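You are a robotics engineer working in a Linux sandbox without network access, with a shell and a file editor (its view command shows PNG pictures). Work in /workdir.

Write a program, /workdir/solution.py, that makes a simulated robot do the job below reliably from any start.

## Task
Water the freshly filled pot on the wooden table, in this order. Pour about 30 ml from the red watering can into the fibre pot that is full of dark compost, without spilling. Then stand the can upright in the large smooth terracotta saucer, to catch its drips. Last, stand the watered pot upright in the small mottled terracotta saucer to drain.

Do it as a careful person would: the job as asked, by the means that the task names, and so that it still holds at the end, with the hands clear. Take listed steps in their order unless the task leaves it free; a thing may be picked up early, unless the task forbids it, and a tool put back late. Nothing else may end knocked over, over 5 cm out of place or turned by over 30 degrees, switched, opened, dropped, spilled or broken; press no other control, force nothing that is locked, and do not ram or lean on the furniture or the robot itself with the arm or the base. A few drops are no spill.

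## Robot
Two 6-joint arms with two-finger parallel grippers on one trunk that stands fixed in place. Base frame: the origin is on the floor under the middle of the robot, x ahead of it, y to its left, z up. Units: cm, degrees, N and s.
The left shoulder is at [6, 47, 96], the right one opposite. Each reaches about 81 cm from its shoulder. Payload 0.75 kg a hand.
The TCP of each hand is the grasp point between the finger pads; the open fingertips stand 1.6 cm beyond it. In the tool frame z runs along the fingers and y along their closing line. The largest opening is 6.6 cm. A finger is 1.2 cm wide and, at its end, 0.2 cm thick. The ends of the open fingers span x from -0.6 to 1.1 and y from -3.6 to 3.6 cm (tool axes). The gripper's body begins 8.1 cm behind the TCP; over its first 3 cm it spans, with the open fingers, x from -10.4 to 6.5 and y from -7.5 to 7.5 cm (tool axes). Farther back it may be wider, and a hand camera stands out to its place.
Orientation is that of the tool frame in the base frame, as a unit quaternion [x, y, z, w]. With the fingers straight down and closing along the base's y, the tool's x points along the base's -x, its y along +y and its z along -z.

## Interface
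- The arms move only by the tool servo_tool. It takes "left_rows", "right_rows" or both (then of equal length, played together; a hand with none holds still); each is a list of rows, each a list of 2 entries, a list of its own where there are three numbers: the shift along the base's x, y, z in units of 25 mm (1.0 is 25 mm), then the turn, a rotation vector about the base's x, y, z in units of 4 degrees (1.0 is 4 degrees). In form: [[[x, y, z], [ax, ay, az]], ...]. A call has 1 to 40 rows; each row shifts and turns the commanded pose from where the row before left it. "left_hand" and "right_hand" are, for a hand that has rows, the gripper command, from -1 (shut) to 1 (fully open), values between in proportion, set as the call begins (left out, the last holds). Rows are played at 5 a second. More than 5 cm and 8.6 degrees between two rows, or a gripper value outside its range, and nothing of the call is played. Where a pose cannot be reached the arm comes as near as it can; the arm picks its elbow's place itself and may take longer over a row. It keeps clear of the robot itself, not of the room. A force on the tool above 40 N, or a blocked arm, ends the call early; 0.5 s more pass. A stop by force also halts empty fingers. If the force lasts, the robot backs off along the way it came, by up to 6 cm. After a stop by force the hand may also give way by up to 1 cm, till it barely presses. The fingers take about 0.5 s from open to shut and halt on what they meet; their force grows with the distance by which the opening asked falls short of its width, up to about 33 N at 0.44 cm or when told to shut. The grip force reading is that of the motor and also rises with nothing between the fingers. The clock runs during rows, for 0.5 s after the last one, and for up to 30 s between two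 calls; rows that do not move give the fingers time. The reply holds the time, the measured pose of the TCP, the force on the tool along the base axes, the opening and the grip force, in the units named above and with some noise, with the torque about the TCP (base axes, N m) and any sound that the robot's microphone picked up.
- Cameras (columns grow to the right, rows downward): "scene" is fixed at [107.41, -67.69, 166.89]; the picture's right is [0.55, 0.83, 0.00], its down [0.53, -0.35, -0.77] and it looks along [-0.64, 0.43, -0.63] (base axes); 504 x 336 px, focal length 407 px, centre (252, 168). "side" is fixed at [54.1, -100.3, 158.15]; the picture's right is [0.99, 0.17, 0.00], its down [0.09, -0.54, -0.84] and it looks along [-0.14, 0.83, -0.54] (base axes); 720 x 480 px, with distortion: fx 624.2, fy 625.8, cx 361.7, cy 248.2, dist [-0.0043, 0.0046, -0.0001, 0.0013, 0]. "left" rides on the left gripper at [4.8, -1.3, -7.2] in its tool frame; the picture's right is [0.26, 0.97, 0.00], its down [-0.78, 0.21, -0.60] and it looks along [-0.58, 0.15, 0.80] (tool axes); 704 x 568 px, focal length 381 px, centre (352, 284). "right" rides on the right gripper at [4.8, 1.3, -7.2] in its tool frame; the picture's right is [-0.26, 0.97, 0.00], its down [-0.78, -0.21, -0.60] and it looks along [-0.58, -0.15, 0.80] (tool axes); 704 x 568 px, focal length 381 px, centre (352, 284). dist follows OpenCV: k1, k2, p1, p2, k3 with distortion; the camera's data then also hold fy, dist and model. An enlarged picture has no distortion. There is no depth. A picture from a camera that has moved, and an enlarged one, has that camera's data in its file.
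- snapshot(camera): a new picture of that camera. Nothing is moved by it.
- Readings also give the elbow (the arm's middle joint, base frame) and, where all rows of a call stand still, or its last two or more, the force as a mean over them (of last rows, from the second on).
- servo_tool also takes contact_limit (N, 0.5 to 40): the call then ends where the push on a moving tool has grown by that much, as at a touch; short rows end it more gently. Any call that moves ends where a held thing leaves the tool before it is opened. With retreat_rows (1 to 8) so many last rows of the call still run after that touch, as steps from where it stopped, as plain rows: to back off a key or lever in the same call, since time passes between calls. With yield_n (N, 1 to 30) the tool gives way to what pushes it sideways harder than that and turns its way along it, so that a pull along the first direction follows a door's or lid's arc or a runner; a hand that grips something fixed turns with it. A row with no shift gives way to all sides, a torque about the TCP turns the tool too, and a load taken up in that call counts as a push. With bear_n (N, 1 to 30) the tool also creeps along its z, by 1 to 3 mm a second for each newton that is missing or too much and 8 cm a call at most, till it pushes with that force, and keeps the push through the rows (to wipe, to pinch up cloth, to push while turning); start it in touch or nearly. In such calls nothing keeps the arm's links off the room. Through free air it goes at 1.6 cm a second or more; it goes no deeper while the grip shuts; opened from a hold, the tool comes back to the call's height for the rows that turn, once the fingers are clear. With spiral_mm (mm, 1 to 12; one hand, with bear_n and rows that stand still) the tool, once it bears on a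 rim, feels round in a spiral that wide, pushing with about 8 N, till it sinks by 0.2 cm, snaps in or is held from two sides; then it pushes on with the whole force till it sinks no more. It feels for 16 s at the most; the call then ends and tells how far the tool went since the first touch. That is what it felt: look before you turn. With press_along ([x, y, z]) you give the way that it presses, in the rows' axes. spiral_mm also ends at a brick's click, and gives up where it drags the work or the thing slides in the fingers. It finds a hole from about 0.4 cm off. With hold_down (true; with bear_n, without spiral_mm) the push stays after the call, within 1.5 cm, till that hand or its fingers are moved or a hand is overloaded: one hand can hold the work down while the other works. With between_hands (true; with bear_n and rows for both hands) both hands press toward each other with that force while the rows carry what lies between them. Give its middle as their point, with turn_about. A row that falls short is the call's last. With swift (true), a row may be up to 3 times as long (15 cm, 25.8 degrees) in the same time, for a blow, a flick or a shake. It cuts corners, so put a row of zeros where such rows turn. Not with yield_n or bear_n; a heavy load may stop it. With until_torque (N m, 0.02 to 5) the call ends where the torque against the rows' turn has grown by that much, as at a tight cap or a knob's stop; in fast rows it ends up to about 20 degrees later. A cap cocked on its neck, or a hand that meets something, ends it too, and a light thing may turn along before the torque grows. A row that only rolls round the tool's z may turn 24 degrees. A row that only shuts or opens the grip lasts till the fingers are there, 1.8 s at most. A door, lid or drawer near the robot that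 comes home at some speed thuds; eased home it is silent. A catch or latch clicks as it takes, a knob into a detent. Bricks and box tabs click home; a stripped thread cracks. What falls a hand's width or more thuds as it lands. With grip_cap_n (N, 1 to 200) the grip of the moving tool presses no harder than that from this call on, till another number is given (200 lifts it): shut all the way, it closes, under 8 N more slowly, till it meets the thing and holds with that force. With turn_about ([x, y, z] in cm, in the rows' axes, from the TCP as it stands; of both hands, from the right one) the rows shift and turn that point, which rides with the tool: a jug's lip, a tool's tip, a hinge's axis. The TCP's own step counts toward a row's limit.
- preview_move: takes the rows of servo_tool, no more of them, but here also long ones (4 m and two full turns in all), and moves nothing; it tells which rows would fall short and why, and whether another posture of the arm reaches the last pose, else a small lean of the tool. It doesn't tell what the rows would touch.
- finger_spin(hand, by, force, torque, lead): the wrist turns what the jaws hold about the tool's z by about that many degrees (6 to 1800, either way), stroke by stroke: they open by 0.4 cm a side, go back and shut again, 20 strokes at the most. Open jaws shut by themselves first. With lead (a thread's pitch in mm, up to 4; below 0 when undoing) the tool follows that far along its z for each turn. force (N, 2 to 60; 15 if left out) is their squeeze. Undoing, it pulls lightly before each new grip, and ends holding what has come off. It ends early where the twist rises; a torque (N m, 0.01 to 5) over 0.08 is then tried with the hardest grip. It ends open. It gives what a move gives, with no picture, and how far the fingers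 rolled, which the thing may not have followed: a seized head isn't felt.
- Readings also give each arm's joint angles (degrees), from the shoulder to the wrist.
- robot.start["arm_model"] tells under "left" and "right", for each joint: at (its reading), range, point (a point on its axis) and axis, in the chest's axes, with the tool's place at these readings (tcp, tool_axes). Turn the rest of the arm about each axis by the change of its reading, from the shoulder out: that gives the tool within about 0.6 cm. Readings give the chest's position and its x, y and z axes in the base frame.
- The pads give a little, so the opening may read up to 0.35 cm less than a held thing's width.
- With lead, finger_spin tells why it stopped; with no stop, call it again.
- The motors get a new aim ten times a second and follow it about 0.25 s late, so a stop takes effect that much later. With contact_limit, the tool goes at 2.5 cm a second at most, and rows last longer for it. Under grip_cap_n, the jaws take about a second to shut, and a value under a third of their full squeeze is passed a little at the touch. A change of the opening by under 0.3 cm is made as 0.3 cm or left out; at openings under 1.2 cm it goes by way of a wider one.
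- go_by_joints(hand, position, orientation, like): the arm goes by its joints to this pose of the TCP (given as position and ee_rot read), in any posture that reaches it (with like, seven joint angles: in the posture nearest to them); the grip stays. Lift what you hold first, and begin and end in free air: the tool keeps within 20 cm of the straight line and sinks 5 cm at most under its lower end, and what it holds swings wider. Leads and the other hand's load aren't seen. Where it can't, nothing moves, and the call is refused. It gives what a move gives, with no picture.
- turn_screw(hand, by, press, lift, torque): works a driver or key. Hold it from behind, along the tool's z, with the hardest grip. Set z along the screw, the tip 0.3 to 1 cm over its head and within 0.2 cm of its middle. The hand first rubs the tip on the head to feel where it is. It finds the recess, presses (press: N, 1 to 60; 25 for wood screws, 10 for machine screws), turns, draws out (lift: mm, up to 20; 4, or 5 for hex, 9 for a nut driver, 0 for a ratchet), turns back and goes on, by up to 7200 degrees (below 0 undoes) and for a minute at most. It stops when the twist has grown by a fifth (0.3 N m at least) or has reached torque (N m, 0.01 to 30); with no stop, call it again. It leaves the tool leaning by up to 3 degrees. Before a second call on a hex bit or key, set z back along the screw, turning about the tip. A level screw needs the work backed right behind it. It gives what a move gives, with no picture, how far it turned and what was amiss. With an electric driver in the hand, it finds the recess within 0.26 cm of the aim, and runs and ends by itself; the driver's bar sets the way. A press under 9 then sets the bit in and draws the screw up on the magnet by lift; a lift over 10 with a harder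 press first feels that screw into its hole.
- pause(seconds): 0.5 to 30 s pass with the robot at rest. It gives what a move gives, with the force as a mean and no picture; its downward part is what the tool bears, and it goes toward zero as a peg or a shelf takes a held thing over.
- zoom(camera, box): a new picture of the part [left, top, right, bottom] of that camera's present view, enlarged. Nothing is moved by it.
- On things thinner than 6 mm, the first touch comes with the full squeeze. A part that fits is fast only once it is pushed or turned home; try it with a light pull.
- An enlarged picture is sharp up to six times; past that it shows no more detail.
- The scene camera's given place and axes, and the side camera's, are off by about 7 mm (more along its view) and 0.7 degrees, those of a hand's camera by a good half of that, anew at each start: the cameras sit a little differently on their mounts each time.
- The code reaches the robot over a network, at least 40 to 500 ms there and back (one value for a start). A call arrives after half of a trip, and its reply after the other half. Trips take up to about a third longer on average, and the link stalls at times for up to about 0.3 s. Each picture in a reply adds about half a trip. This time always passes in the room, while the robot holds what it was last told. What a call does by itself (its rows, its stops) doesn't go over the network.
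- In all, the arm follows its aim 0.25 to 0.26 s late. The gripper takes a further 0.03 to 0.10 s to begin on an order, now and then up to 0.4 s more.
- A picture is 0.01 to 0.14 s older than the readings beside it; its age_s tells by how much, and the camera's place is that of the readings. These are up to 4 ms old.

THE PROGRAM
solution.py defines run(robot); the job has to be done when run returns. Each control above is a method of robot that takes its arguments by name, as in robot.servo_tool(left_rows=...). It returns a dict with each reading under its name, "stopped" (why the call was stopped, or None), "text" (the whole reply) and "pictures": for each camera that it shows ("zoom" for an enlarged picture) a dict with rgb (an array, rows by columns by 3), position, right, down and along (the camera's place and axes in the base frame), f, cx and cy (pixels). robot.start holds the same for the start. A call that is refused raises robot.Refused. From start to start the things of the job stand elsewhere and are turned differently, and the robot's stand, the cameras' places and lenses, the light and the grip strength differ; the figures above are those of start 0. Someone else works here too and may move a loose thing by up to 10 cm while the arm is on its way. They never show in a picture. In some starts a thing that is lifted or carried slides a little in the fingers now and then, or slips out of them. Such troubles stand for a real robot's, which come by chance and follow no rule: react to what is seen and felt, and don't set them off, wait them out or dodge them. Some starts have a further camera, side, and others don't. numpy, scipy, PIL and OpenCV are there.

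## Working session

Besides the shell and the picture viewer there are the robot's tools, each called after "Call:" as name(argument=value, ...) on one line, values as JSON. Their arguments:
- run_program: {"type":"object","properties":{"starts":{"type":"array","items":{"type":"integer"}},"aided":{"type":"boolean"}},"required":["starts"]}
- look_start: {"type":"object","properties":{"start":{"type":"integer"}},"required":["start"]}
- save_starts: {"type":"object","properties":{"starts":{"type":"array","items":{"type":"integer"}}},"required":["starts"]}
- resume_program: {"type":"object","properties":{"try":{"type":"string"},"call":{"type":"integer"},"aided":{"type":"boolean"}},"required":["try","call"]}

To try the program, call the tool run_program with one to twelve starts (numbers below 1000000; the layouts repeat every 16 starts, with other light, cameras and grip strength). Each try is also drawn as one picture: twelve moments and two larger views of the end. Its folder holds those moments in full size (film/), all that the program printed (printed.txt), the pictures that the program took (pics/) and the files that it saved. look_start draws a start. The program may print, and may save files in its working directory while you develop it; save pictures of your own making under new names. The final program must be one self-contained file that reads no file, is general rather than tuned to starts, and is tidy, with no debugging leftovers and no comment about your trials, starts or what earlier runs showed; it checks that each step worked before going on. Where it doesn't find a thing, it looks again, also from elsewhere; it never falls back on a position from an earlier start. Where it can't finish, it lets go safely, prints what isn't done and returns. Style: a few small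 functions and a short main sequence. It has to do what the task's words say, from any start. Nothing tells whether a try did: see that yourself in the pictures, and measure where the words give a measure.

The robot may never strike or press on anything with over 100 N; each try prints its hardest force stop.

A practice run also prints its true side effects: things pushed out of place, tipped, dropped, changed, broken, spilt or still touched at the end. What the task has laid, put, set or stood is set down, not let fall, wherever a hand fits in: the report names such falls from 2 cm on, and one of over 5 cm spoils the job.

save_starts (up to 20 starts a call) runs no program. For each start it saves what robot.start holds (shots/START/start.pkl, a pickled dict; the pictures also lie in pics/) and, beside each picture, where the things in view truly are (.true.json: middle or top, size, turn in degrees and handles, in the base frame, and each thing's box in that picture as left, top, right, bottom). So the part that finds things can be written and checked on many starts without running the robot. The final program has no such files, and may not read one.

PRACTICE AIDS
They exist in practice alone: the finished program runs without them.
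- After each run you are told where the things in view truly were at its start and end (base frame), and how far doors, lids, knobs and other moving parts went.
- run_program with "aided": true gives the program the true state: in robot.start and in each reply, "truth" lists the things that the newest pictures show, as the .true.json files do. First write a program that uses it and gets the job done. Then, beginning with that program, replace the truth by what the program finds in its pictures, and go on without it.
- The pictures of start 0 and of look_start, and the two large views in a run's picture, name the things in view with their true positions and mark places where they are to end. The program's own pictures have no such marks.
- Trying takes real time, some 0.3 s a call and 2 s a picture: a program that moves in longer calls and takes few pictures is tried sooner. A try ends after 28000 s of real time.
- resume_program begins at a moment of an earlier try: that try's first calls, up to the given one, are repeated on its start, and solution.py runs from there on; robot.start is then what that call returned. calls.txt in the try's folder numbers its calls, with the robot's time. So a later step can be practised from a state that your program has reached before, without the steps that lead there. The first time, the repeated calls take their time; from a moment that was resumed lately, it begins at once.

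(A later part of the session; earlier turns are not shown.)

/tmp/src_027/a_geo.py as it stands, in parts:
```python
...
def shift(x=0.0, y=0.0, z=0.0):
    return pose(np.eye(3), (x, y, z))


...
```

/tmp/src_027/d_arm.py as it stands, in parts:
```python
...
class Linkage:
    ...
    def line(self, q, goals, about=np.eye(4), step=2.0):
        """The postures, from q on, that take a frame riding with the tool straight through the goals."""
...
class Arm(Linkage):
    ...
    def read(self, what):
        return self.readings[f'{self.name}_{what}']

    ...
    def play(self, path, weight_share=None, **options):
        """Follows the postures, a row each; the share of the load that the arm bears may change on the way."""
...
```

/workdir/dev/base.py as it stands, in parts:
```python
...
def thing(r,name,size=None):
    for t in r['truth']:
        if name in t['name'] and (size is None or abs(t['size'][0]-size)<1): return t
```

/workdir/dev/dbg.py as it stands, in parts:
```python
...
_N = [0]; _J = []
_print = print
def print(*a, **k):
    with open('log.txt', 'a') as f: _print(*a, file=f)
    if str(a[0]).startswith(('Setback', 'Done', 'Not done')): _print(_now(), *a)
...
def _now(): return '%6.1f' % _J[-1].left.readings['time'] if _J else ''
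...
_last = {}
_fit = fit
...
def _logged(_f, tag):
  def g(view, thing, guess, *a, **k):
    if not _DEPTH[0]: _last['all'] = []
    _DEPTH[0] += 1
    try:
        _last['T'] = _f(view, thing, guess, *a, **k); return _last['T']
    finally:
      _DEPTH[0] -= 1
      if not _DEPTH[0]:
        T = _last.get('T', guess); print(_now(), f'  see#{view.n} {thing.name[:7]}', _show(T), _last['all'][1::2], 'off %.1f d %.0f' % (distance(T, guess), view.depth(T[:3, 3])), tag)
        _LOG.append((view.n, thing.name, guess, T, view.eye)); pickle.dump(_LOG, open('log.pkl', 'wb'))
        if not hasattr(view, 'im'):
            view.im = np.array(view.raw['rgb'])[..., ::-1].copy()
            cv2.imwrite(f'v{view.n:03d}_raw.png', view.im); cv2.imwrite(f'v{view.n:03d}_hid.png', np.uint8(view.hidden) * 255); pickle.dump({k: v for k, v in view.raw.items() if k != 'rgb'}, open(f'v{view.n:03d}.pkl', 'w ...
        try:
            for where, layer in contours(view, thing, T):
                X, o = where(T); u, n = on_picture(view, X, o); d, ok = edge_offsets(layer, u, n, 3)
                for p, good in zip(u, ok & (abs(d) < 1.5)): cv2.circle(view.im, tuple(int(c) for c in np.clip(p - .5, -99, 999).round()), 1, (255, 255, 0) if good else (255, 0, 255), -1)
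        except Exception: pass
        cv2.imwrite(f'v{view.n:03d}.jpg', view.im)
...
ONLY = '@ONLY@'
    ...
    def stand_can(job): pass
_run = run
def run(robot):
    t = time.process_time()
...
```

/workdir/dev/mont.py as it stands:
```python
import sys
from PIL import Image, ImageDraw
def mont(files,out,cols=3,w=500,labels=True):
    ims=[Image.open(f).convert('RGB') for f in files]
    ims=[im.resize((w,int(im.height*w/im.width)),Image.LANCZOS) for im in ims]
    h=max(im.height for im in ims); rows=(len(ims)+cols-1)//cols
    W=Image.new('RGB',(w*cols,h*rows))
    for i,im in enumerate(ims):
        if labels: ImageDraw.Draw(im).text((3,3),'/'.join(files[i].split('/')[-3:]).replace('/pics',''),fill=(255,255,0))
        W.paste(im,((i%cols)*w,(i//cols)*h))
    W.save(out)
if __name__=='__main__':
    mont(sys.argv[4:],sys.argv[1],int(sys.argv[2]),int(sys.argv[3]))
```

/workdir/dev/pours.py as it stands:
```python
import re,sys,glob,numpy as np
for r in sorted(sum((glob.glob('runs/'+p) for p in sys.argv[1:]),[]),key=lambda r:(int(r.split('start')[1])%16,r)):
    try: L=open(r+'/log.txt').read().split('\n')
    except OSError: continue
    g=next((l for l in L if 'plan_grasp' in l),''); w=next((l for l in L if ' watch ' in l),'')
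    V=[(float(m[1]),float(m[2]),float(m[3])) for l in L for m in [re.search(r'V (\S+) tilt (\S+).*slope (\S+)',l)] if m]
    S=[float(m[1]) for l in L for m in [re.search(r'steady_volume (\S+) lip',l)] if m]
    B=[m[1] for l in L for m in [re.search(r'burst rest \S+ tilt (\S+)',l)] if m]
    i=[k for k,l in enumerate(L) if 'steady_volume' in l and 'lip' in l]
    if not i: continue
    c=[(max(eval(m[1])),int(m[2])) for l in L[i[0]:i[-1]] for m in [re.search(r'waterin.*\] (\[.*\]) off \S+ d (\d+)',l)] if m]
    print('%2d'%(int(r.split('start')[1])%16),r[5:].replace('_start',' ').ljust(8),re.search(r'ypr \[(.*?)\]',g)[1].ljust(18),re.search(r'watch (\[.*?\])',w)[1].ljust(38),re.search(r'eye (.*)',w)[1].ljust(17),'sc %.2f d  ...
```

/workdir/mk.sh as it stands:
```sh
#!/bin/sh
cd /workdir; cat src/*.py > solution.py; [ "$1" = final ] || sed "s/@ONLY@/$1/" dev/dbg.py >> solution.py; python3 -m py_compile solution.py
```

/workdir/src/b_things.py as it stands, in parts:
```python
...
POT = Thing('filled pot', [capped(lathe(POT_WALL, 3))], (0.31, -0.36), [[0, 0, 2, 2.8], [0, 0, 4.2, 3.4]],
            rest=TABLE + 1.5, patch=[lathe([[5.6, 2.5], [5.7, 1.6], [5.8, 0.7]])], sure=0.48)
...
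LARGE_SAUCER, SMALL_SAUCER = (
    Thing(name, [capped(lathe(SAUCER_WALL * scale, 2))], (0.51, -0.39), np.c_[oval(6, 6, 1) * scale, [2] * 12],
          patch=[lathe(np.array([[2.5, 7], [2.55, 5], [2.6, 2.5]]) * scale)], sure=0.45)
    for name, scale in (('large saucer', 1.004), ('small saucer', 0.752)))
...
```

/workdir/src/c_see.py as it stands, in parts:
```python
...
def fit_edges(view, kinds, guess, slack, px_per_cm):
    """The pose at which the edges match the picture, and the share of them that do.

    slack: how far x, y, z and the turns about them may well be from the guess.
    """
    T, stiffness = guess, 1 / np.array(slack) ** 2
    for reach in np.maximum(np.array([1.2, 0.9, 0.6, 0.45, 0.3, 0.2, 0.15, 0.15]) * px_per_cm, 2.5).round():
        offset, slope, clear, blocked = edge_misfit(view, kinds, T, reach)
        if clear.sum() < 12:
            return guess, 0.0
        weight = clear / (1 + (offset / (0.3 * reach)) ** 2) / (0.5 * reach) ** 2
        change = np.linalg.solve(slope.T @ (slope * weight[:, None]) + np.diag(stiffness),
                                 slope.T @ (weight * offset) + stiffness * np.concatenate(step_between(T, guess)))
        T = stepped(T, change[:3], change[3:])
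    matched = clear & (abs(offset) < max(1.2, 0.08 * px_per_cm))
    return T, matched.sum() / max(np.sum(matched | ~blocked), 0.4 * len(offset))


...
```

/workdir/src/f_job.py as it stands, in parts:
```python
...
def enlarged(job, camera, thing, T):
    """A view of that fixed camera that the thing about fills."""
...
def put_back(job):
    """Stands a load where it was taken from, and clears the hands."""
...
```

View /workdir/my/a.png

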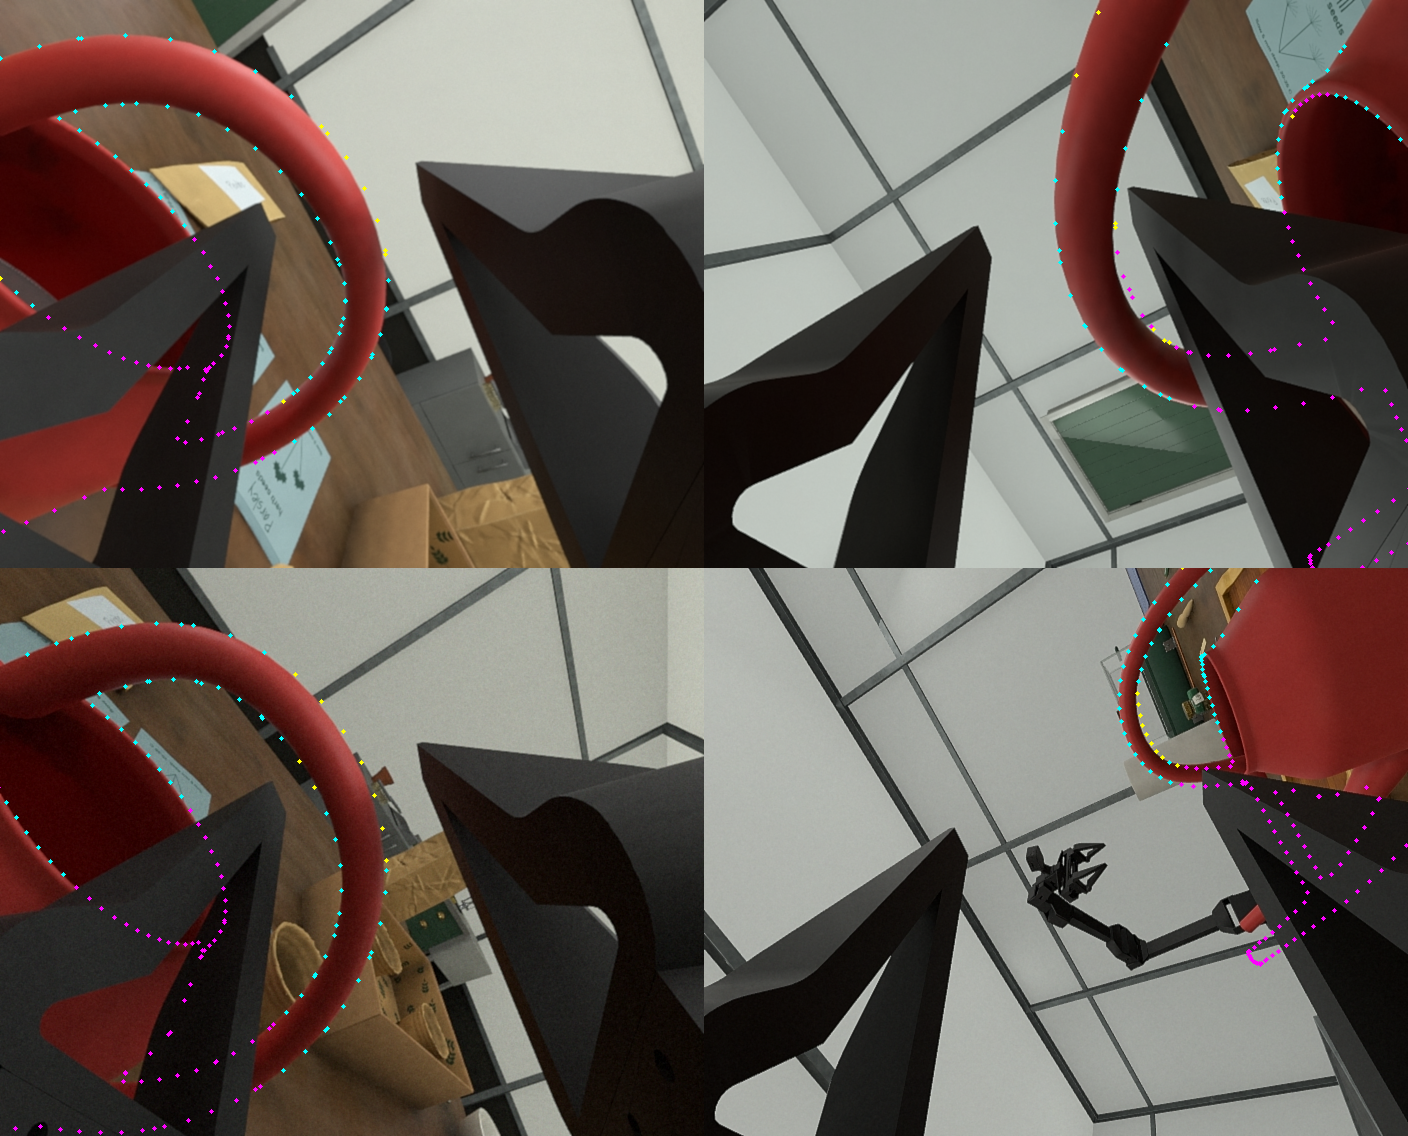

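```bash
cd /workdir && sed -i 's/0.4 \* len(offset))/0.35 * len(offset))/' src/c_see.py && python3 - <<'E'
s=open('dev/dbg.py').read()
s=s.replace("_run = run\n","""if 'miss' in ONLY:
    _pouring = pouring
    def pouring(tilt): return shift(-4.6, 0, 0) @ _pouring(tilt)
    def stand_can(job): put_back(job)
    def stand_pot(job): pass
if 'moved' in ONLY:
    _find2 = find; _MV = collections.Counter()
    def find(job, thing):
        r = _find2(job, thing); _MV[thing] += 1
        if _MV[thing] == 2 or thing is POT and job.poured > 20 and not _MV['late']:
            _MV['late'] += thing is POT and job.poured > 20
            g = np.random.default_rng(int(abs(r[0, 3]) * 1000) + _N[0]); a, d = g.uniform(0, 6.28), g.uniform(3, 10)
            job.places[thing] = shift(d * np.cos(a), d * np.sin(a)) @ r; _print(_now(), 'fake move', thing.name, '%.1f %.1f' % (-d * np.cos(a), -d * np.sin(a))); print(_now(), 'fake move', thing.name)
        return job.places[thing]
_run = run
""")
s=s.replace("_last['all'][1::2], 'off","'%.2f/%d' % (_fit(view, thing, T, (.01,) * 6)[1], len(_last['all'])), 'off")
open('dev/dbg.py','w').write(s)
s=open('dev/pours.py').read()
s=s.replace("""c=[(max(eval(m[1])),int(m[2])) for l in L[i[0]:i[-1]] for m in [re.search(r'waterin.*\\] (\\[.*\\]) off \\S+ d (\\d+)',l)] if m]""","""c=[(float(m[1]),int(m[2])) for l in L[i[0]:i[-1]] for m in [re.search(r'waterin.*\\] (\\S+)/\\d+ off \\S+ d (\\d+)',l)] if m]""")
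open('dev/pours.py','w').write(s)
E
./mk.sh miss
```

```text
(no output)
```

Call:
run_program(starts=[123,131,132,146,125,137])

```text
start 123: the program ran to its end; ended at 194 s after 102 calls; force stops 0; side effects: none; picture: runs/029_start123/film.png
truly, at the start (base frame, cm): small watering can middle [54.3, -14.9, 93.3], turned -103.0 degrees; filled fibre pot middle [48.7, 10.4, 89.5], turned 136.0 degrees; plant saucer middle [37.2, -19.2, 86.4], turned -85.0 degrees; plant saucer middle [52.5, 28.2, 86.0], turned -101.0 degrees; wooden plant label middle [37.9, 24.6, 85.7], turned 165.0 degrees; wooden plant label middle [38.0, 24.6, 85.5], turned 165.0 degrees; wooden plant label middle [37.9, 24.6, 85.3], turned 165.0 degrees; plant mister middle [40.0, -83.0, 96.2], turned 30.0 degrees; wooden plant label middle [37.9, 24.6, 85.1], turned 166.0 degrees; wooden pot tamper middle [37.0, 40.0, 88.3], turned 90.0 degrees; bamboo tray middle [51.6, 10.4, 86.1], turned 92.0 degrees; empty fibre pot middle [37.5, 50.0, 87.9], turned 150.0 degrees; bowl of vermiculite middle [57.0, -80.0, 87.5], turned 90.0 degrees; steel seed scoop middle [55.5, 38.5, 85.4], turned -5.0 degrees
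truly, at the end (base frame, cm): small watering can middle [54.1, -15.7, 93.3], turned -104.0 degrees; filled fibre pot middle [48.7, 10.4, 89.5], turned 135.0 degrees; plant saucer middle [37.2, -19.2, 86.4], turned -85.0 degrees; plant saucer middle [52.5, 28.2, 86.0], turned -101.0 degrees; wooden pot tamper middle [37.0, 40.0, 88.3], turned 90.0 degrees; empty fibre pot middle [37.5, 50.0, 87.9], turned 150.0 degrees; wooden plant label middle [37.9, 24.6, 85.7], turned 165.0 degrees; wooden plant label middle [38.0, 24.6, 85.5], turned 165.0 degrees; wooden plant label middle [37.9, 24.6, 85.3], turned 165.0 degrees; wooden plant label middle [37.9, 24.6, 85.1], turned 166.0 degrees; kitchen roll middle [41.0, 66.0, 96.5], turned 90.0 degrees; lid middle [51.5, 57.5, 90.6], turned 90.0 degrees; steel seed scoop middle [55.5, 38.5, 85.4], turned -5.0 degrees; empty fibre pot middle [61.5, -35.0, 87.9], turned 130.0 degrees; jar of coriander seed middle [51.5, 57.5, 87.9], turned 90.0 degrees
 194.2 Done: 30 ml poured, and the can and the pot stand in their saucers.

start 131: the program ran to its end; ended at 187 s after 114 calls; force stops 0; side effects: none; picture: runs/029_start131/film.png
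truly, at the start (base frame, cm): small watering can middle [62.0, -25.3, 93.3], turned 90.0 degrees; filled fibre pot middle [58.7, 5.5, 89.5], turned 136.0 degrees; plant saucer middle [46.9, -25.2, 86.4], turned 77.0 degrees; plant saucer middle [61.5, 24.6, 86.0], turned 8.0 degrees; wooden plant label middle [47.9, 19.6, 85.7], turned 165.0 degrees; wooden plant label middle [48.0, 19.6, 85.5], turned 165.0 degrees; wooden plant label middle [47.9, 19.6, 85.3], turned 165.0 degrees; wooden plant label middle [47.9, 19.6, 85.1], turned 166.0 degrees; plant mister middle [50.0, -88.0, 96.2], turned 30.0 degrees; wooden pot tamper middle [47.0, 35.0, 88.3], turned 90.0 degrees; bamboo tray middle [61.6, 5.5, 86.1], turned 92.0 degrees
truly, at the end (base frame, cm): small watering can middle [62.3, -27.3, 93.3], turned 89.0 degrees; filled fibre pot middle [58.7, 5.5, 89.5], turned 136.0 degrees; plant saucer middle [46.9, -25.2, 86.4], turned 77.0 degrees; plant saucer middle [61.5, 24.6, 86.0], turned 8.0 degrees; wooden pot tamper middle [47.0, 35.0, 88.3], turned 90.0 degrees; empty fibre pot middle [47.5, 45.0, 87.9], turned 150.0 degrees; kitchen roll middle [51.0, 61.0, 96.5], turned 90.0 degrees; wooden plant label middle [47.9, 19.6, 85.7], turned 165.0 degrees; wooden plant label middle [48.0, 19.6, 85.5], turned 165.0 degrees; wooden plant label middle [47.9, 19.6, 85.3], turned 165.0 degrees; wooden plant label middle [47.9, 19.6, 85.1], turned 166.0 degrees; lid middle [61.5, 52.5, 90.6], turned 90.0 degrees; jar of coriander seed middle [61.5, 52.5, 87.9], turned 90.0 degrees
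 187.3 Done: 30 ml poured, and the can and the pot stand in their saucers.

start 132: the program ran to its end; ended at 181 s after 116 calls; force stops 0; side effects: none; picture: runs/029_start132/film.png
truly, at the start (base frame, cm): small watering can middle [57.0, -25.3, 93.3], turned 90.0 degrees; filled fibre pot middle [53.7, 5.4, 89.5], turned 136.0 degrees; plant saucer middle [42.4, -19.8, 86.4], turned 99.0 degrees; plant saucer middle [60.2, 25.3, 86.0], turned 92.0 degrees; wooden plant label middle [42.9, 19.6, 85.7], turned 165.0 degrees; wooden plant label middle [43.0, 19.6, 85.5], turned 165.0 degrees; wooden plant label middle [42.9, 19.6, 85.3], turned 165.0 degrees; wooden plant label middle [42.9, 19.6, 85.1], turned 166.0 degrees; plant mister middle [45.0, -88.0, 96.2], turned 30.0 degrees; wooden pot tamper middle [42.0, 35.0, 88.3], turned 90.0 degrees; bamboo tray middle [56.6, 5.4, 86.1], turned 92.0 degrees; empty fibre pot middle [42.5, 45.0, 87.9], turned 150.0 degrees
truly, at the end (base frame, cm): small watering can middle [57.2, -25.6, 93.3], turned 91.0 degrees; filled fibre pot middle [53.7, 5.4, 89.5], turned 135.0 degrees; plant saucer middle [42.4, -19.8, 86.4], turned 99.0 degrees; plant saucer middle [60.2, 25.3, 86.0], turned 92.0 degrees; wooden pot tamper middle [42.0, 35.0, 88.3], turned 90.0 degrees; empty fibre pot middle [42.5, 45.0, 87.9], turned 150.0 degrees; kitchen roll middle [46.0, 61.0, 96.5], turned 90.0 degrees; wooden plant label middle [42.9, 19.6, 85.7], turned 165.0 degrees; wooden plant label middle [43.0, 19.6, 85.5], turned 165.0 degrees; wooden plant label middle [42.9, 19.6, 85.3], turned 165.0 degrees; wooden plant label middle [42.9, 19.6, 85.1], turned 166.0 degrees; lid middle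 [56.5, 52.5, 90.6], turned 90.0 degrees; jar of coriander seed middle [56.5, 52.5, 87.9], turned 90.0 degrees; steel seed scoop middle [60.5, 33.5, 85.4], turned -5.0 degrees; empty fibre pot middle [66.5, -40.0, 87.9], turned 130.0 degrees
 181.2 Done: 31 ml poured, and the can and the pot stand in their saucers.

start 146: the program ran to its end; ended at 216 s after 114 calls; force stops 0; side effects: none; picture: runs/029_start146/film.png
truly, at the start (base frame, cm): small watering can middle [66.9, -24.9, 93.3], turned -85.0 degrees; filled fibre pot middle [53.7, 0.5, 89.5], turned 136.0 degrees; plant saucer middle [42.4, -20.1, 86.4], turned 164.0 degrees; plant saucer middle [57.3, 19.3, 86.0], turned -164.0 degrees; wooden plant label middle [42.9, 14.6, 85.7], turned 165.0 degrees; wooden plant label middle [43.0, 14.6, 85.5], turned 165.0 degrees; wooden plant label middle [42.9, 14.6, 85.3], turned 165.0 degrees; wooden plant label middle [42.9, 14.6, 85.1], turned 166.0 degrees; plant mister trigger middle [42.4, -94.5, 103.0], turned to -0.0 degrees (shut 0.0, open 20.0); wooden pot tamper middle [42.0, 30.0, 88.3], turned 90.0 degrees; plant mister middle [45.0, -93.0, 96.2], turned 30.0 degrees; empty fibre pot middle [42.5, 40.0, 87.9], turned 150.0 degrees; bamboo tray middle [56.6, 0.5, 86.1], turned 92.0 degrees
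truly, at the end (base frame, cm): small watering can middle [66.9, -24.9, 93.3], turned -85.0 degrees; filled fibre pot middle [53.7, 0.5, 89.5], turned 136.0 degrees; plant saucer middle [42.4, -20.1, 86.4], turned 164.0 degrees; plant saucer middle [57.3, 19.3, 86.0], turned -164.0 degrees; kitchen roll middle [46.0, 56.0, 96.5], turned 90.0 degrees; empty fibre pot middle [42.5, 40.0, 87.9], turned 150.0 degrees; wooden pot tamper middle [42.0, 30.0, 88.3], turned 90.0 degrees; lid middle [56.5, 47.5, 90.6], turned 90.0 degrees; jar of coriander seed middle [56.5, 47.5, 87.9], turned 90.0 degrees; wooden plant label middle [42.9, 14.6, 85.7], turned 165.0 degrees; wooden plant label middle [43.0, 14.6, 85.5], turned 165.0 degrees; wooden plant label middle [42.9, 14.6, 85.3], turned 165.0 degrees; wooden plant label middle [42.9, 14.6, 85.1], turned 166.0 degrees; steel seed scoop middle [60.5, 28.5, 85.4], turned -5.0 degrees; empty fibre pot middle [66.5, -45.0, 87.9], turned 130.0 degrees
truly, parts that move: plant mister trigger turns from 0 (shut) to 20 (open) degrees: -0 at the start, -0 to -0 on the way, -0 at the end
 215.6 Done: 29 ml poured, and the can and the pot stand in their saucers.

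start 125: the program ran to its end; ended at 159 s after 104 calls; force stops 0; side effects: none; picture: runs/029_start125/film.png
truly, at the start (base frame, cm): small watering can middle [62.0, -25.3, 93.3], turned 90.0 degrees; filled fibre pot middle [58.7, 5.4, 89.5], turned 136.0 degrees; plant saucer middle [48.8, -22.6, 86.4], turned -1.0 degrees; plant saucer middle [60.0, 23.0, 86.0], turned 90.0 degrees; wooden plant label middle [47.9, 19.6, 85.7], turned 165.0 degrees; wooden plant label middle [48.0, 19.6, 85.5], turned 165.0 degrees; wooden plant label middle [47.9, 19.6, 85.3], turned 165.0 degrees; wooden plant label middle [47.9, 19.6, 85.1], turned 166.0 degrees; plant mister middle [50.0, -88.0, 96.2], turned 30.0 degrees; wooden pot tamper middle [47.0, 35.0, 88.3], turned 90.0 degrees; bamboo tray middle [61.6, 5.4, 86.1], turned 92.0 degrees
truly, at the end (base frame, cm): small watering can middle [62.2, -24.6, 93.3], turned 90.0 degrees; filled fibre pot middle [58.7, 5.4, 89.5], turned 135.0 degrees; plant saucer middle [48.8, -22.6, 86.4], turned -1.0 degrees; plant saucer middle [60.0, 23.0, 86.0], turned 90.0 degrees; wooden pot tamper middle [47.0, 35.0, 88.3], turned 90.0 degrees; empty fibre pot middle [47.5, 45.0, 87.9], turned 150.0 degrees; kitchen roll middle [51.0, 61.0, 96.5], turned 90.0 degrees; wooden plant label middle [47.9, 19.6, 85.7], turned 165.0 degrees; wooden plant label middle [48.0, 19.6, 85.5], turned 165.0 degrees; wooden plant label middle [47.9, 19.6, 85.3], turned 165.0 degrees; wooden plant label middle [47.9, 19.6, 85.1], turned 166.0 degrees; lid middle [61.5, 52.5, 90.6], turned 90.0 degrees; jar of coriander seed middle [61.5, 52.5, 87.9], turned 90.0 degrees; steel seed scoop middle [65.5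, 33.5, 85.4], turned -5.0 degrees
 158.6 Done: 31 ml poured, and the can and the pot stand in their saucers.

start 137: the program ran to its end; ended at 184 s after 118 calls; force stops 0; side effects: none; picture: runs/029_start137/film.png
truly, at the start (base frame, cm): small watering can middle [55.8, -18.8, 93.3], turned -13.0 degrees; filled fibre pot middle [53.7, 0.5, 89.5], turned 136.0 degrees; plant saucer middle [42.4, -35.7, 86.4], turned -100.0 degrees; plant saucer middle [55.0, 18.0, 86.0], turned 90.0 degrees; wooden plant label middle [42.9, 14.6, 85.7], turned 165.0 degrees; wooden plant label middle [43.0, 14.6, 85.5], turned 165.0 degrees; wooden plant label middle [42.9, 14.6, 85.3], turned 165.0 degrees; wooden plant label middle [42.9, 14.6, 85.1], turned 166.0 degrees; wooden pot tamper middle [42.0, 30.0, 88.3], turned 90.0 degrees; bamboo tray middle [56.6, 0.5, 86.1], turned 92.0 degrees; empty fibre pot middle [42.5, 40.0, 87.9], turned 150.0 degrees
truly, at the end (base frame, cm): small watering can middle [55.5, -18.6, 93.3], turned -22.0 degrees; filled fibre pot middle [53.7, 0.5, 89.5], turned 136.0 degrees; plant saucer middle [42.4, -35.7, 86.4], turned -100.0 degrees; plant saucer middle [55.0, 18.0, 86.0], turned 90.0 degrees; kitchen roll middle [46.0, 56.0, 96.5], turned 90.0 degrees; empty fibre pot middle [42.5, 40.0, 87.9], turned 150.0 degrees; wooden pot tamper middle [42.0, 30.0, 88.3], turned 90.0 degrees; lid middle [56.5, 47.5, 90.6], turned 90.0 degrees; jar of coriander seed middle [56.5, 47.5, 87.9], turned 90.0 degrees; wooden plant label middle [42.9, 14.6, 85.7], turned 165.0 degrees; wooden plant label middle [43.0, 14.6, 85.5], turned 165.0 degrees; wooden plant label middle [42.9, 14.6, 85.3],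 turned 165.0 degrees; wooden plant label middle [42.9, 14.6, 85.1], turned 166.0 degrees; steel seed scoop middle [60.5, 28.5, 85.4], turned -5.0 degrees; empty fibre pot middle [66.5, -45.0, 87.9], turned 130.0 degrees
 183.6 Done: 37 ml poured, and the can and the pot stand in their saucers.
```

```bash
cd /workdir && ls runs/029_start131/film; grep 'steady_volume\|burst' runs/029_start131/log.txt; grep 'steady_volume\|burst' runs/029_start137/log.txt; n=$(ls runs/029_start131/v*_raw.png | tail -1); m=$(ls runs/029_start123/v*_raw.png | tail -1); python3 dev/mont.py my/a.png 2 704 $n $m
```

```text
00_0s.png
01_4s.png
02_7s.png
03_27s.png
04_45s.png
05_58s.png
06_69s.png
07_88s.png
08_116s.png
09_140s.png
10_158s.png
11_187s.png
  81.5 steady_volume 263.2 lip [-5.52  0.21 10.46]
  95.5 burst rest 24.4 tilt 33.3 s 1.77 poured~ 13.0
  95.5 steady_volume 259.7 lip [-5.88 -0.1  10.23]
 105.0 burst rest 24.4 tilt 34.3 s 1.77 poured~ 16.6
 105.0 steady_volume 251.9 lip [-5.78  0.04 10.15]
 116.0 burst rest 24.4 tilt 34.6 s 3.00 poured~ 23.6
 116.0 steady_volume 239.1 lip [-5.67  0.   10.18]
 124.8 burst rest 24.4 tilt 35.1 s 1.15 poured~ 30.0
 124.8 steady_volume 233.2 lip [-5.8   0.05 10.3 ]
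  74.5 steady_volume 259.3 lip [-5.55 -0.09 10.21]
  84.2 burst rest 24.5 tilt 33.5 s 1.77 poured~ 13.0
  84.2 steady_volume 254.9 lip [-5.72  0.09 10.05]
  97.8 burst rest 24.5 tilt 33.6 s 3.00 poured~ 11.3
  97.8 steady_volume 256.5 lip [-5.69  0.03 10.12]
 110.3 burst rest 24.5 tilt 34.4 s 3.00 poured~ 9.7
 110.3 steady_volume 245.7 lip [-5.73  0.18 10.28]
 120.8 burst rest 24.5 tilt 34.8 s 3.00 poured~ 24.5
 120.8 steady_volume 236.4 lip [-5.66  0.17 10.28]
 129.8 burst rest 24.5 tilt 35.2 s 2.21 poured~ 30.0
 129.8 steady_volume 222.0 lip [-5.65 -0.82 10.42]
```

View /workdir/my/a.png

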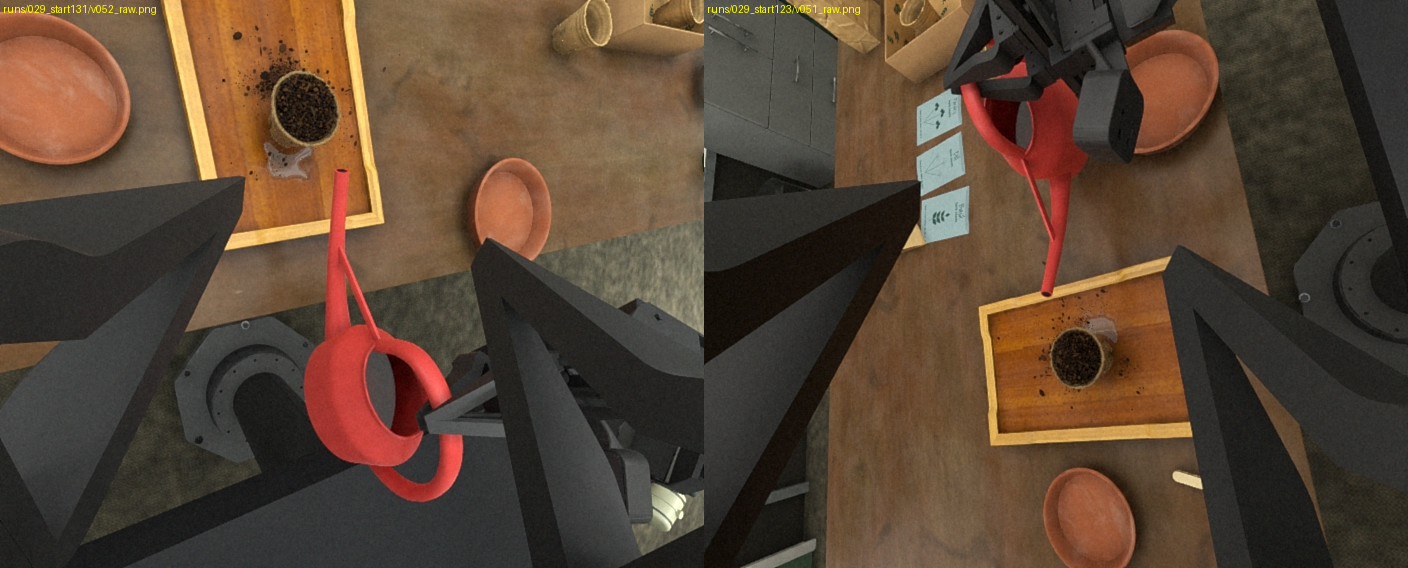

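```bash
cd /workdir && grep -rh -o 'spil[a-z]* [^;]*' runs/*/printed.txt | head; python3 - <<'E'
s=open('dev/dbg.py').read()
s=s.replace("""    def pouring(tilt): return shift(-4.6, 0, 0) @ _pouring(tilt)
""","""    def pouring(tilt):
        key = tuple(np.round((_J[-1].places[POT][:2, 3] - [48.7, 0.4]) / 5).astype(int).tolist())
        return shift(*{(2, 1): (-12, 0), (0, 2): (0, 6.5), (1, 1): (0, 0), (1, 0): (1.5, 0), (2, 2): (-3, 0)}.get(key, (0, 0))) @ _pouring(tilt)
    _B = [0]
    def burst(arm, pot, rest, tilt, seconds):
        tilts = [*np.linspace(rest, tilt, 7), *[tilt] * 3]
        arm.play([arm.line(arm.aim, [pot @ pouring(angle)], arm.hold)[-1] for angle in tilts])
        job = _J[-1]; _B[0] += 1
        for cam in ('left', 'side'):
            if cam == 'left': im = job.robot.snapshot(camera=cam)['pictures'][cam]['rgb']
            else: im = enlarged(job, cam, SMALL_SAUCER, job.places[POT] @ shift(z=5)).raw['rgb']
            cv2.imwrite(f'stream{_B[0]}_{cam}.png', np.array(im)[..., ::-1])
        path = [arm.line(arm.aim, [pot @ pouring(angle)], arm.hold)[-1] for angle in np.linspace(tilt, rest, 6)[1:]]
        arm.play(path + path[-1:] * 3); print(_now(), 'burst', tilt)
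""")
open('dev/dbg.py','w').write(s)
E
./mk.sh miss
```

```text
(no output)
```

Call:
run_program(starts=[131,123,132,146,128])

```text
start 131: the program ran to its end; ended at 193 s after 121 calls; force stops 0; side effects: spilled 18 ml or g; something was spilt; picture: runs/030_start131/film.png
truly, at the start (base frame, cm): small watering can middle [62.0, -25.3, 93.3], turned 90.0 degrees; filled fibre pot middle [58.7, 5.5, 89.5], turned 136.0 degrees; plant saucer middle [46.9, -25.2, 86.4], turned 77.0 degrees; plant saucer middle [61.5, 24.6, 86.0], turned 8.0 degrees; wooden plant label middle [47.9, 19.6, 85.7], turned 165.0 degrees; wooden plant label middle [48.0, 19.6, 85.5], turned 165.0 degrees; wooden plant label middle [47.9, 19.6, 85.3], turned 165.0 degrees; wooden plant label middle [47.9, 19.6, 85.1], turned 166.0 degrees; plant mister middle [50.0, -88.0, 96.2], turned 30.0 degrees; wooden pot tamper middle [47.0, 35.0, 88.3], turned 90.0 degrees; bamboo tray middle [61.6, 5.5, 86.1], turned 92.0 degrees
truly, at the end (base frame, cm): small watering can middle [62.3, -26.6, 93.3], turned 90.0 degrees; filled fibre pot middle [58.7, 5.5, 89.5], turned 136.0 degrees; plant saucer middle [46.9, -25.2, 86.4], turned 77.0 degrees; plant saucer middle [61.5, 24.6, 86.0], turned 8.0 degrees; wooden pot tamper middle [47.0, 35.0, 88.3], turned 90.0 degrees; empty fibre pot middle [47.5, 45.0, 87.9], turned 150.0 degrees; kitchen roll middle [51.0, 61.0, 96.5], turned 90.0 degrees; wooden plant label middle [47.9, 19.6, 85.7], turned 165.0 degrees; wooden plant label middle [48.0, 19.6, 85.5], turned 165.0 degrees; wooden plant label middle [47.9, 19.6, 85.3], turned 165.0 degrees; wooden plant label middle [47.9, 19.6, 85.1], turned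 166.0 degrees; lid middle [61.5, 52.5, 90.6], turned 90.0 degrees; jar of coriander seed middle [61.5, 52.5, 87.9], turned 90.0 degrees
 192.9 Done: 37 ml poured, and the can and the pot stand in their saucers.

start 123: the program ran to its end; ended at 186 s after 103 calls; force stops 0; side effects: spilled 21 ml or g; something was spilt; picture: runs/030_start123/film.png
truly, at the start (base frame, cm): small watering can middle [54.3, -14.9, 93.3], turned -103.0 degrees; filled fibre pot middle [48.7, 10.4, 89.5], turned 136.0 degrees; plant saucer middle [37.2, -19.2, 86.4], turned -85.0 degrees; plant saucer middle [52.5, 28.2, 86.0], turned -101.0 degrees; wooden plant label middle [37.9, 24.6, 85.7], turned 165.0 degrees; wooden plant label middle [38.0, 24.6, 85.5], turned 165.0 degrees; wooden plant label middle [37.9, 24.6, 85.3], turned 165.0 degrees; plant mister middle [40.0, -83.0, 96.2], turned 30.0 degrees; wooden plant label middle [37.9, 24.6, 85.1], turned 166.0 degrees; wooden pot tamper middle [37.0, 40.0, 88.3], turned 90.0 degrees; bamboo tray middle [51.6, 10.4, 86.1], turned 92.0 degrees; empty fibre pot middle [37.5, 50.0, 87.9], turned 150.0 degrees; bowl of vermiculite middle [57.0, -80.0, 87.5], turned 90.0 degrees; steel seed scoop middle [55.5, 38.5, 85.4], turned -5.0 degrees
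truly, at the end (base frame, cm): small watering can middle [54.2, -15.5, 93.3], turned -104.0 degrees; filled fibre pot middle [48.7, 10.4, 89.5], turned 136.0 degrees; plant saucer middle [37.2, -19.2, 86.4], turned -85.0 degrees; plant saucer middle [52.5, 28.2, 86.0], turned -101.0 degrees; wooden pot tamper middle [37.0, 40.0, 88.3], turned 90.0 degrees; empty fibre pot middle [37.5, 50.0, 87.9], turned 150.0 degrees; wooden plant label middle [37.9, 24.6, 85.7], turned 165.0 degrees; wooden plant label middle [38.0, 24.6, 85.5], turned 165.0 degrees; wooden plant label middle [37.9, 24.6, 85.3], turned 165.0 degrees; wooden plant label middle [37.9, 24.6, 85.1], turned 166.0 degrees; kitchen roll middle [41.0, 66.0, 96.5], turned 90.0 degrees; lid middle [51.5, 57.5, 90.6], turned 90.0 degrees; steel seed scoop middle [55.5, 38.5, 85.4], turned -5.0 degrees; empty fibre pot middle [61.5, -35.0, 87.9], turned 130.0 degrees; jar of coriander seed middle [51.5, 57.5, 87.9], turned 90.0 degrees
 186.0 Done: 37 ml poured, and the can and the pot stand in their saucers.

start 132: the program ran to its end; ended at 190 s after 137 calls; force stops 0; side effects: none; picture: runs/030_start132/film.png
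truly, at the start (base frame, cm): small watering can middle [57.0, -25.3, 93.3], turned 90.0 degrees; filled fibre pot middle [53.7, 5.4, 89.5], turned 136.0 degrees; plant saucer middle [42.4, -19.8, 86.4], turned 99.0 degrees; plant saucer middle [60.2, 25.3, 86.0], turned 92.0 degrees; wooden plant label middle [42.9, 19.6, 85.7], turned 165.0 degrees; wooden plant label middle [43.0, 19.6, 85.5], turned 165.0 degrees; wooden plant label middle [42.9, 19.6, 85.3], turned 165.0 degrees; wooden plant label middle [42.9, 19.6, 85.1], turned 166.0 degrees; plant mister middle [45.0, -88.0, 96.2], turned 30.0 degrees; wooden pot tamper middle [42.0, 35.0, 88.3], turned 90.0 degrees; bamboo tray middle [56.6, 5.4, 86.1], turned 92.0 degrees; empty fibre pot middle [42.5, 45.0, 87.9], turned 150.0 degrees
truly, at the end (base frame, cm): small watering can middle [57.5, -25.9, 93.3], turned 91.0 degrees; filled fibre pot middle [53.7, 5.4, 89.5], turned 135.0 degrees; plant saucer middle [42.4, -19.8, 86.4], turned 99.0 degrees; plant saucer middle [60.2, 25.3, 86.0], turned 92.0 degrees; wooden pot tamper middle [42.0, 35.0, 88.3], turned 90.0 degrees; empty fibre pot middle [42.5, 45.0, 87.9], turned 150.0 degrees; kitchen roll middle [46.0, 61.0, 96.5], turned 90.0 degrees; wooden plant label middle [42.9, 19.6, 85.7], turned 165.0 degrees; wooden plant label middle [43.0, 19.6, 85.5], turned 165.0 degrees; wooden plant label middle [42.9, 19.6, 85.3], turned 165.0 degrees; wooden plant label middle [42.9, 19.6, 85.1], turned 166.0 degrees; lid middle [56.5, 52.5, 90.6], turned 90.0 degrees; jar of coriander seed middle [56.5, 52.5, 87.9], turned 90.0 degrees; steel seed scoop middle [60.5, 33.5, 85.4], turned -5.0 degrees; empty fibre pot middle [66.5, -40.0, 87.9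], turned 130.0 degrees
 190.2 Done: 30 ml poured, and the can and the pot stand in their saucers.

start 146: the program ran to its end; ended at 215 s after 127 calls; force stops 0; side effects: spilled 10 ml or g; something was spilt; picture: runs/030_start146/film.png
truly, at the start (base frame, cm): small watering can middle [66.9, -24.9, 93.3], turned -85.0 degrees; filled fibre pot middle [53.7, 0.5, 89.5], turned 136.0 degrees; plant saucer middle [42.4, -20.1, 86.4], turned 164.0 degrees; plant saucer middle [57.3, 19.3, 86.0], turned -164.0 degrees; wooden plant label middle [42.9, 14.6, 85.7], turned 165.0 degrees; wooden plant label middle [43.0, 14.6, 85.5], turned 165.0 degrees; wooden plant label middle [42.9, 14.6, 85.3], turned 165.0 degrees; wooden plant label middle [42.9, 14.6, 85.1], turned 166.0 degrees; plant mister trigger middle [42.4, -94.5, 103.0], turned to -0.0 degrees (shut 0.0, open 20.0); wooden pot tamper middle [42.0, 30.0, 88.3], turned 90.0 degrees; plant mister middle [45.0, -93.0, 96.2], turned 30.0 degrees; empty fibre pot middle [42.5, 40.0, 87.9], turned 150.0 degrees; bamboo tray middle [56.6, 0.5, 86.1], turned 92.0 degrees
truly, at the end (base frame, cm): small watering can middle [66.7, -24.5, 93.3], turned -85.0 degrees; filled fibre pot middle [53.7, 0.5, 89.5], turned 136.0 degrees; plant saucer middle [42.4, -20.1, 86.4], turned 164.0 degrees; plant saucer middle [57.3, 19.3, 86.0], turned -164.0 degrees; kitchen roll middle [46.0, 56.0, 96.5], turned 90.0 degrees; empty fibre pot middle [42.5, 40.0, 87.9], turned 150.0 degrees; wooden pot tamper middle [42.0, 30.0, 88.3], turned 90.0 degrees; lid middle [56.5, 47.5, 90.6], turned 90.0 degrees; jar of coriander seed middle [56.5, 47.5, 87.9], turned 90.0 degrees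; wooden plant label middle [42.9, 14.6, 85.7], turned 165.0 degrees; wooden plant label middle [43.0, 14.6, 85.5], turned 165.0 degrees; wooden plant label middle [42.9, 14.6, 85.3], turned 165.0 degrees; wooden plant label middle [42.9, 14.6, 85.1], turned 166.0 degrees; steel seed scoop middle [60.5, 28.5, 85.4], turned -5.0 degrees; empty fibre pot middle [66.5, -45.0, 87.9], turned 130.0 degrees
truly, parts that move: plant mister trigger turns from 0 (shut) to 20 (open) degrees: -0 at the start, -0 to -0 on the way, -0 at the end
 214.9 Done: 30 ml poured, and the can and the pot stand in their saucers.

start 128: the program ran to its end; ended at 175 s after 127 calls; force stops 0; side effects: none; picture: runs/030_start128/film.png
truly, at the start (base frame, cm): small watering can middle [66.8, -15.3, 93.3], turned -114.0 degrees; filled fibre pot middle [58.7, 10.5, 89.5], turned 136.0 degrees; plant saucer middle [46.1, -28.2, 86.4], turned -178.0 degrees; plant saucer middle [58.6, 27.7, 86.0], turned -180.0 degrees; plant mister trigger middle [47.4, -84.5, 103.0], turned to -0.0 degrees (shut 0.0, open 20.0); wooden plant label middle [47.9, 24.6, 85.7], turned 165.0 degrees; wooden plant label middle [48.0, 24.6, 85.5], turned 165.0 degrees; wooden plant label middle [47.9, 24.6, 85.3], turned 165.0 degrees; wooden plant label middle [47.9, 24.6, 85.1], turned 166.0 degrees; plant mister middle [50.0, -83.0, 96.2], turned 30.0 degrees; wooden pot tamper middle [47.0, 40.0, 88.3], turned 90.0 degrees; bamboo tray middle [61.6, 10.5, 86.1], turned 92.0 degrees; empty fibre pot middle [47.5, 50.0, 87.9], turned 150.0 degrees
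truly, at the end (base frame, cm): small watering can middle [66.8, -15.5, 93.3], turned -114.0 degrees; filled fibre pot middle [58.7, 10.5, 89.5], turned 136.0 degrees; plant saucer middle [46.1, -28.2, 86.4], turned -178.0 degrees; plant saucer middle [58.6, 27.7, 86.0], turned -180.0 degrees; wooden pot tamper middle [47.0, 40.0, 88.3], turned 90.0 degrees; empty fibre pot middle [47.5, 50.0, 87.9], turned 150.0 degrees; wooden plant label middle [47.9, 24.6, 85.7], turned 165.0 degrees; wooden plant label middle [48.0, 24.6, 85.5], turned 165.0 degrees; wooden plant label middle [47.9, 24.6, 85.3], turned 165.0 degrees; wooden plant label middle [47.9, 24.6, 85.1], turned 166.0 degrees
truly, parts that move: plant mister trigger turns from 0 (shut) to 20 (open) degrees: -0 at the start, -0 to -0 on the way, -0 at the end
 175.2 Done: 33 ml poured, and the can and the pot stand in their saucers.
```

```bash
cd /workdir; ls; cat mk.sh; ./mk.sh; wc -l solution.py src/*; ls runs | tail -20
```

```text
__pycache__
dev
mk.sh
my
pics
runs
shots
solution.py
src
start0
tab.py
#!/bin/sh
cd /workdir; cat src/*.py > solution.py; [ "$1" = final ] || sed "s/@ONLY@/$1/" dev/dbg.py >> solution.py; python3 -m py_compile solution.py
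  1437 solution.py
   112 src/a_geo.py
    91 src/b_things.py
   291 src/c_see.py
   203 src/d_arm.py
   174 src/e_plan.py
   441 src/f_job.py
  2749 total
028_start123
028_start128
028_start129
028_start130
028_start137
028_start139
028_start143
028_start144
028_start153
029_start123
029_start125
029_start131
029_start132
029_start137
029_start146
030_start123
030_start128
030_start131
030_start132
030_start146
```

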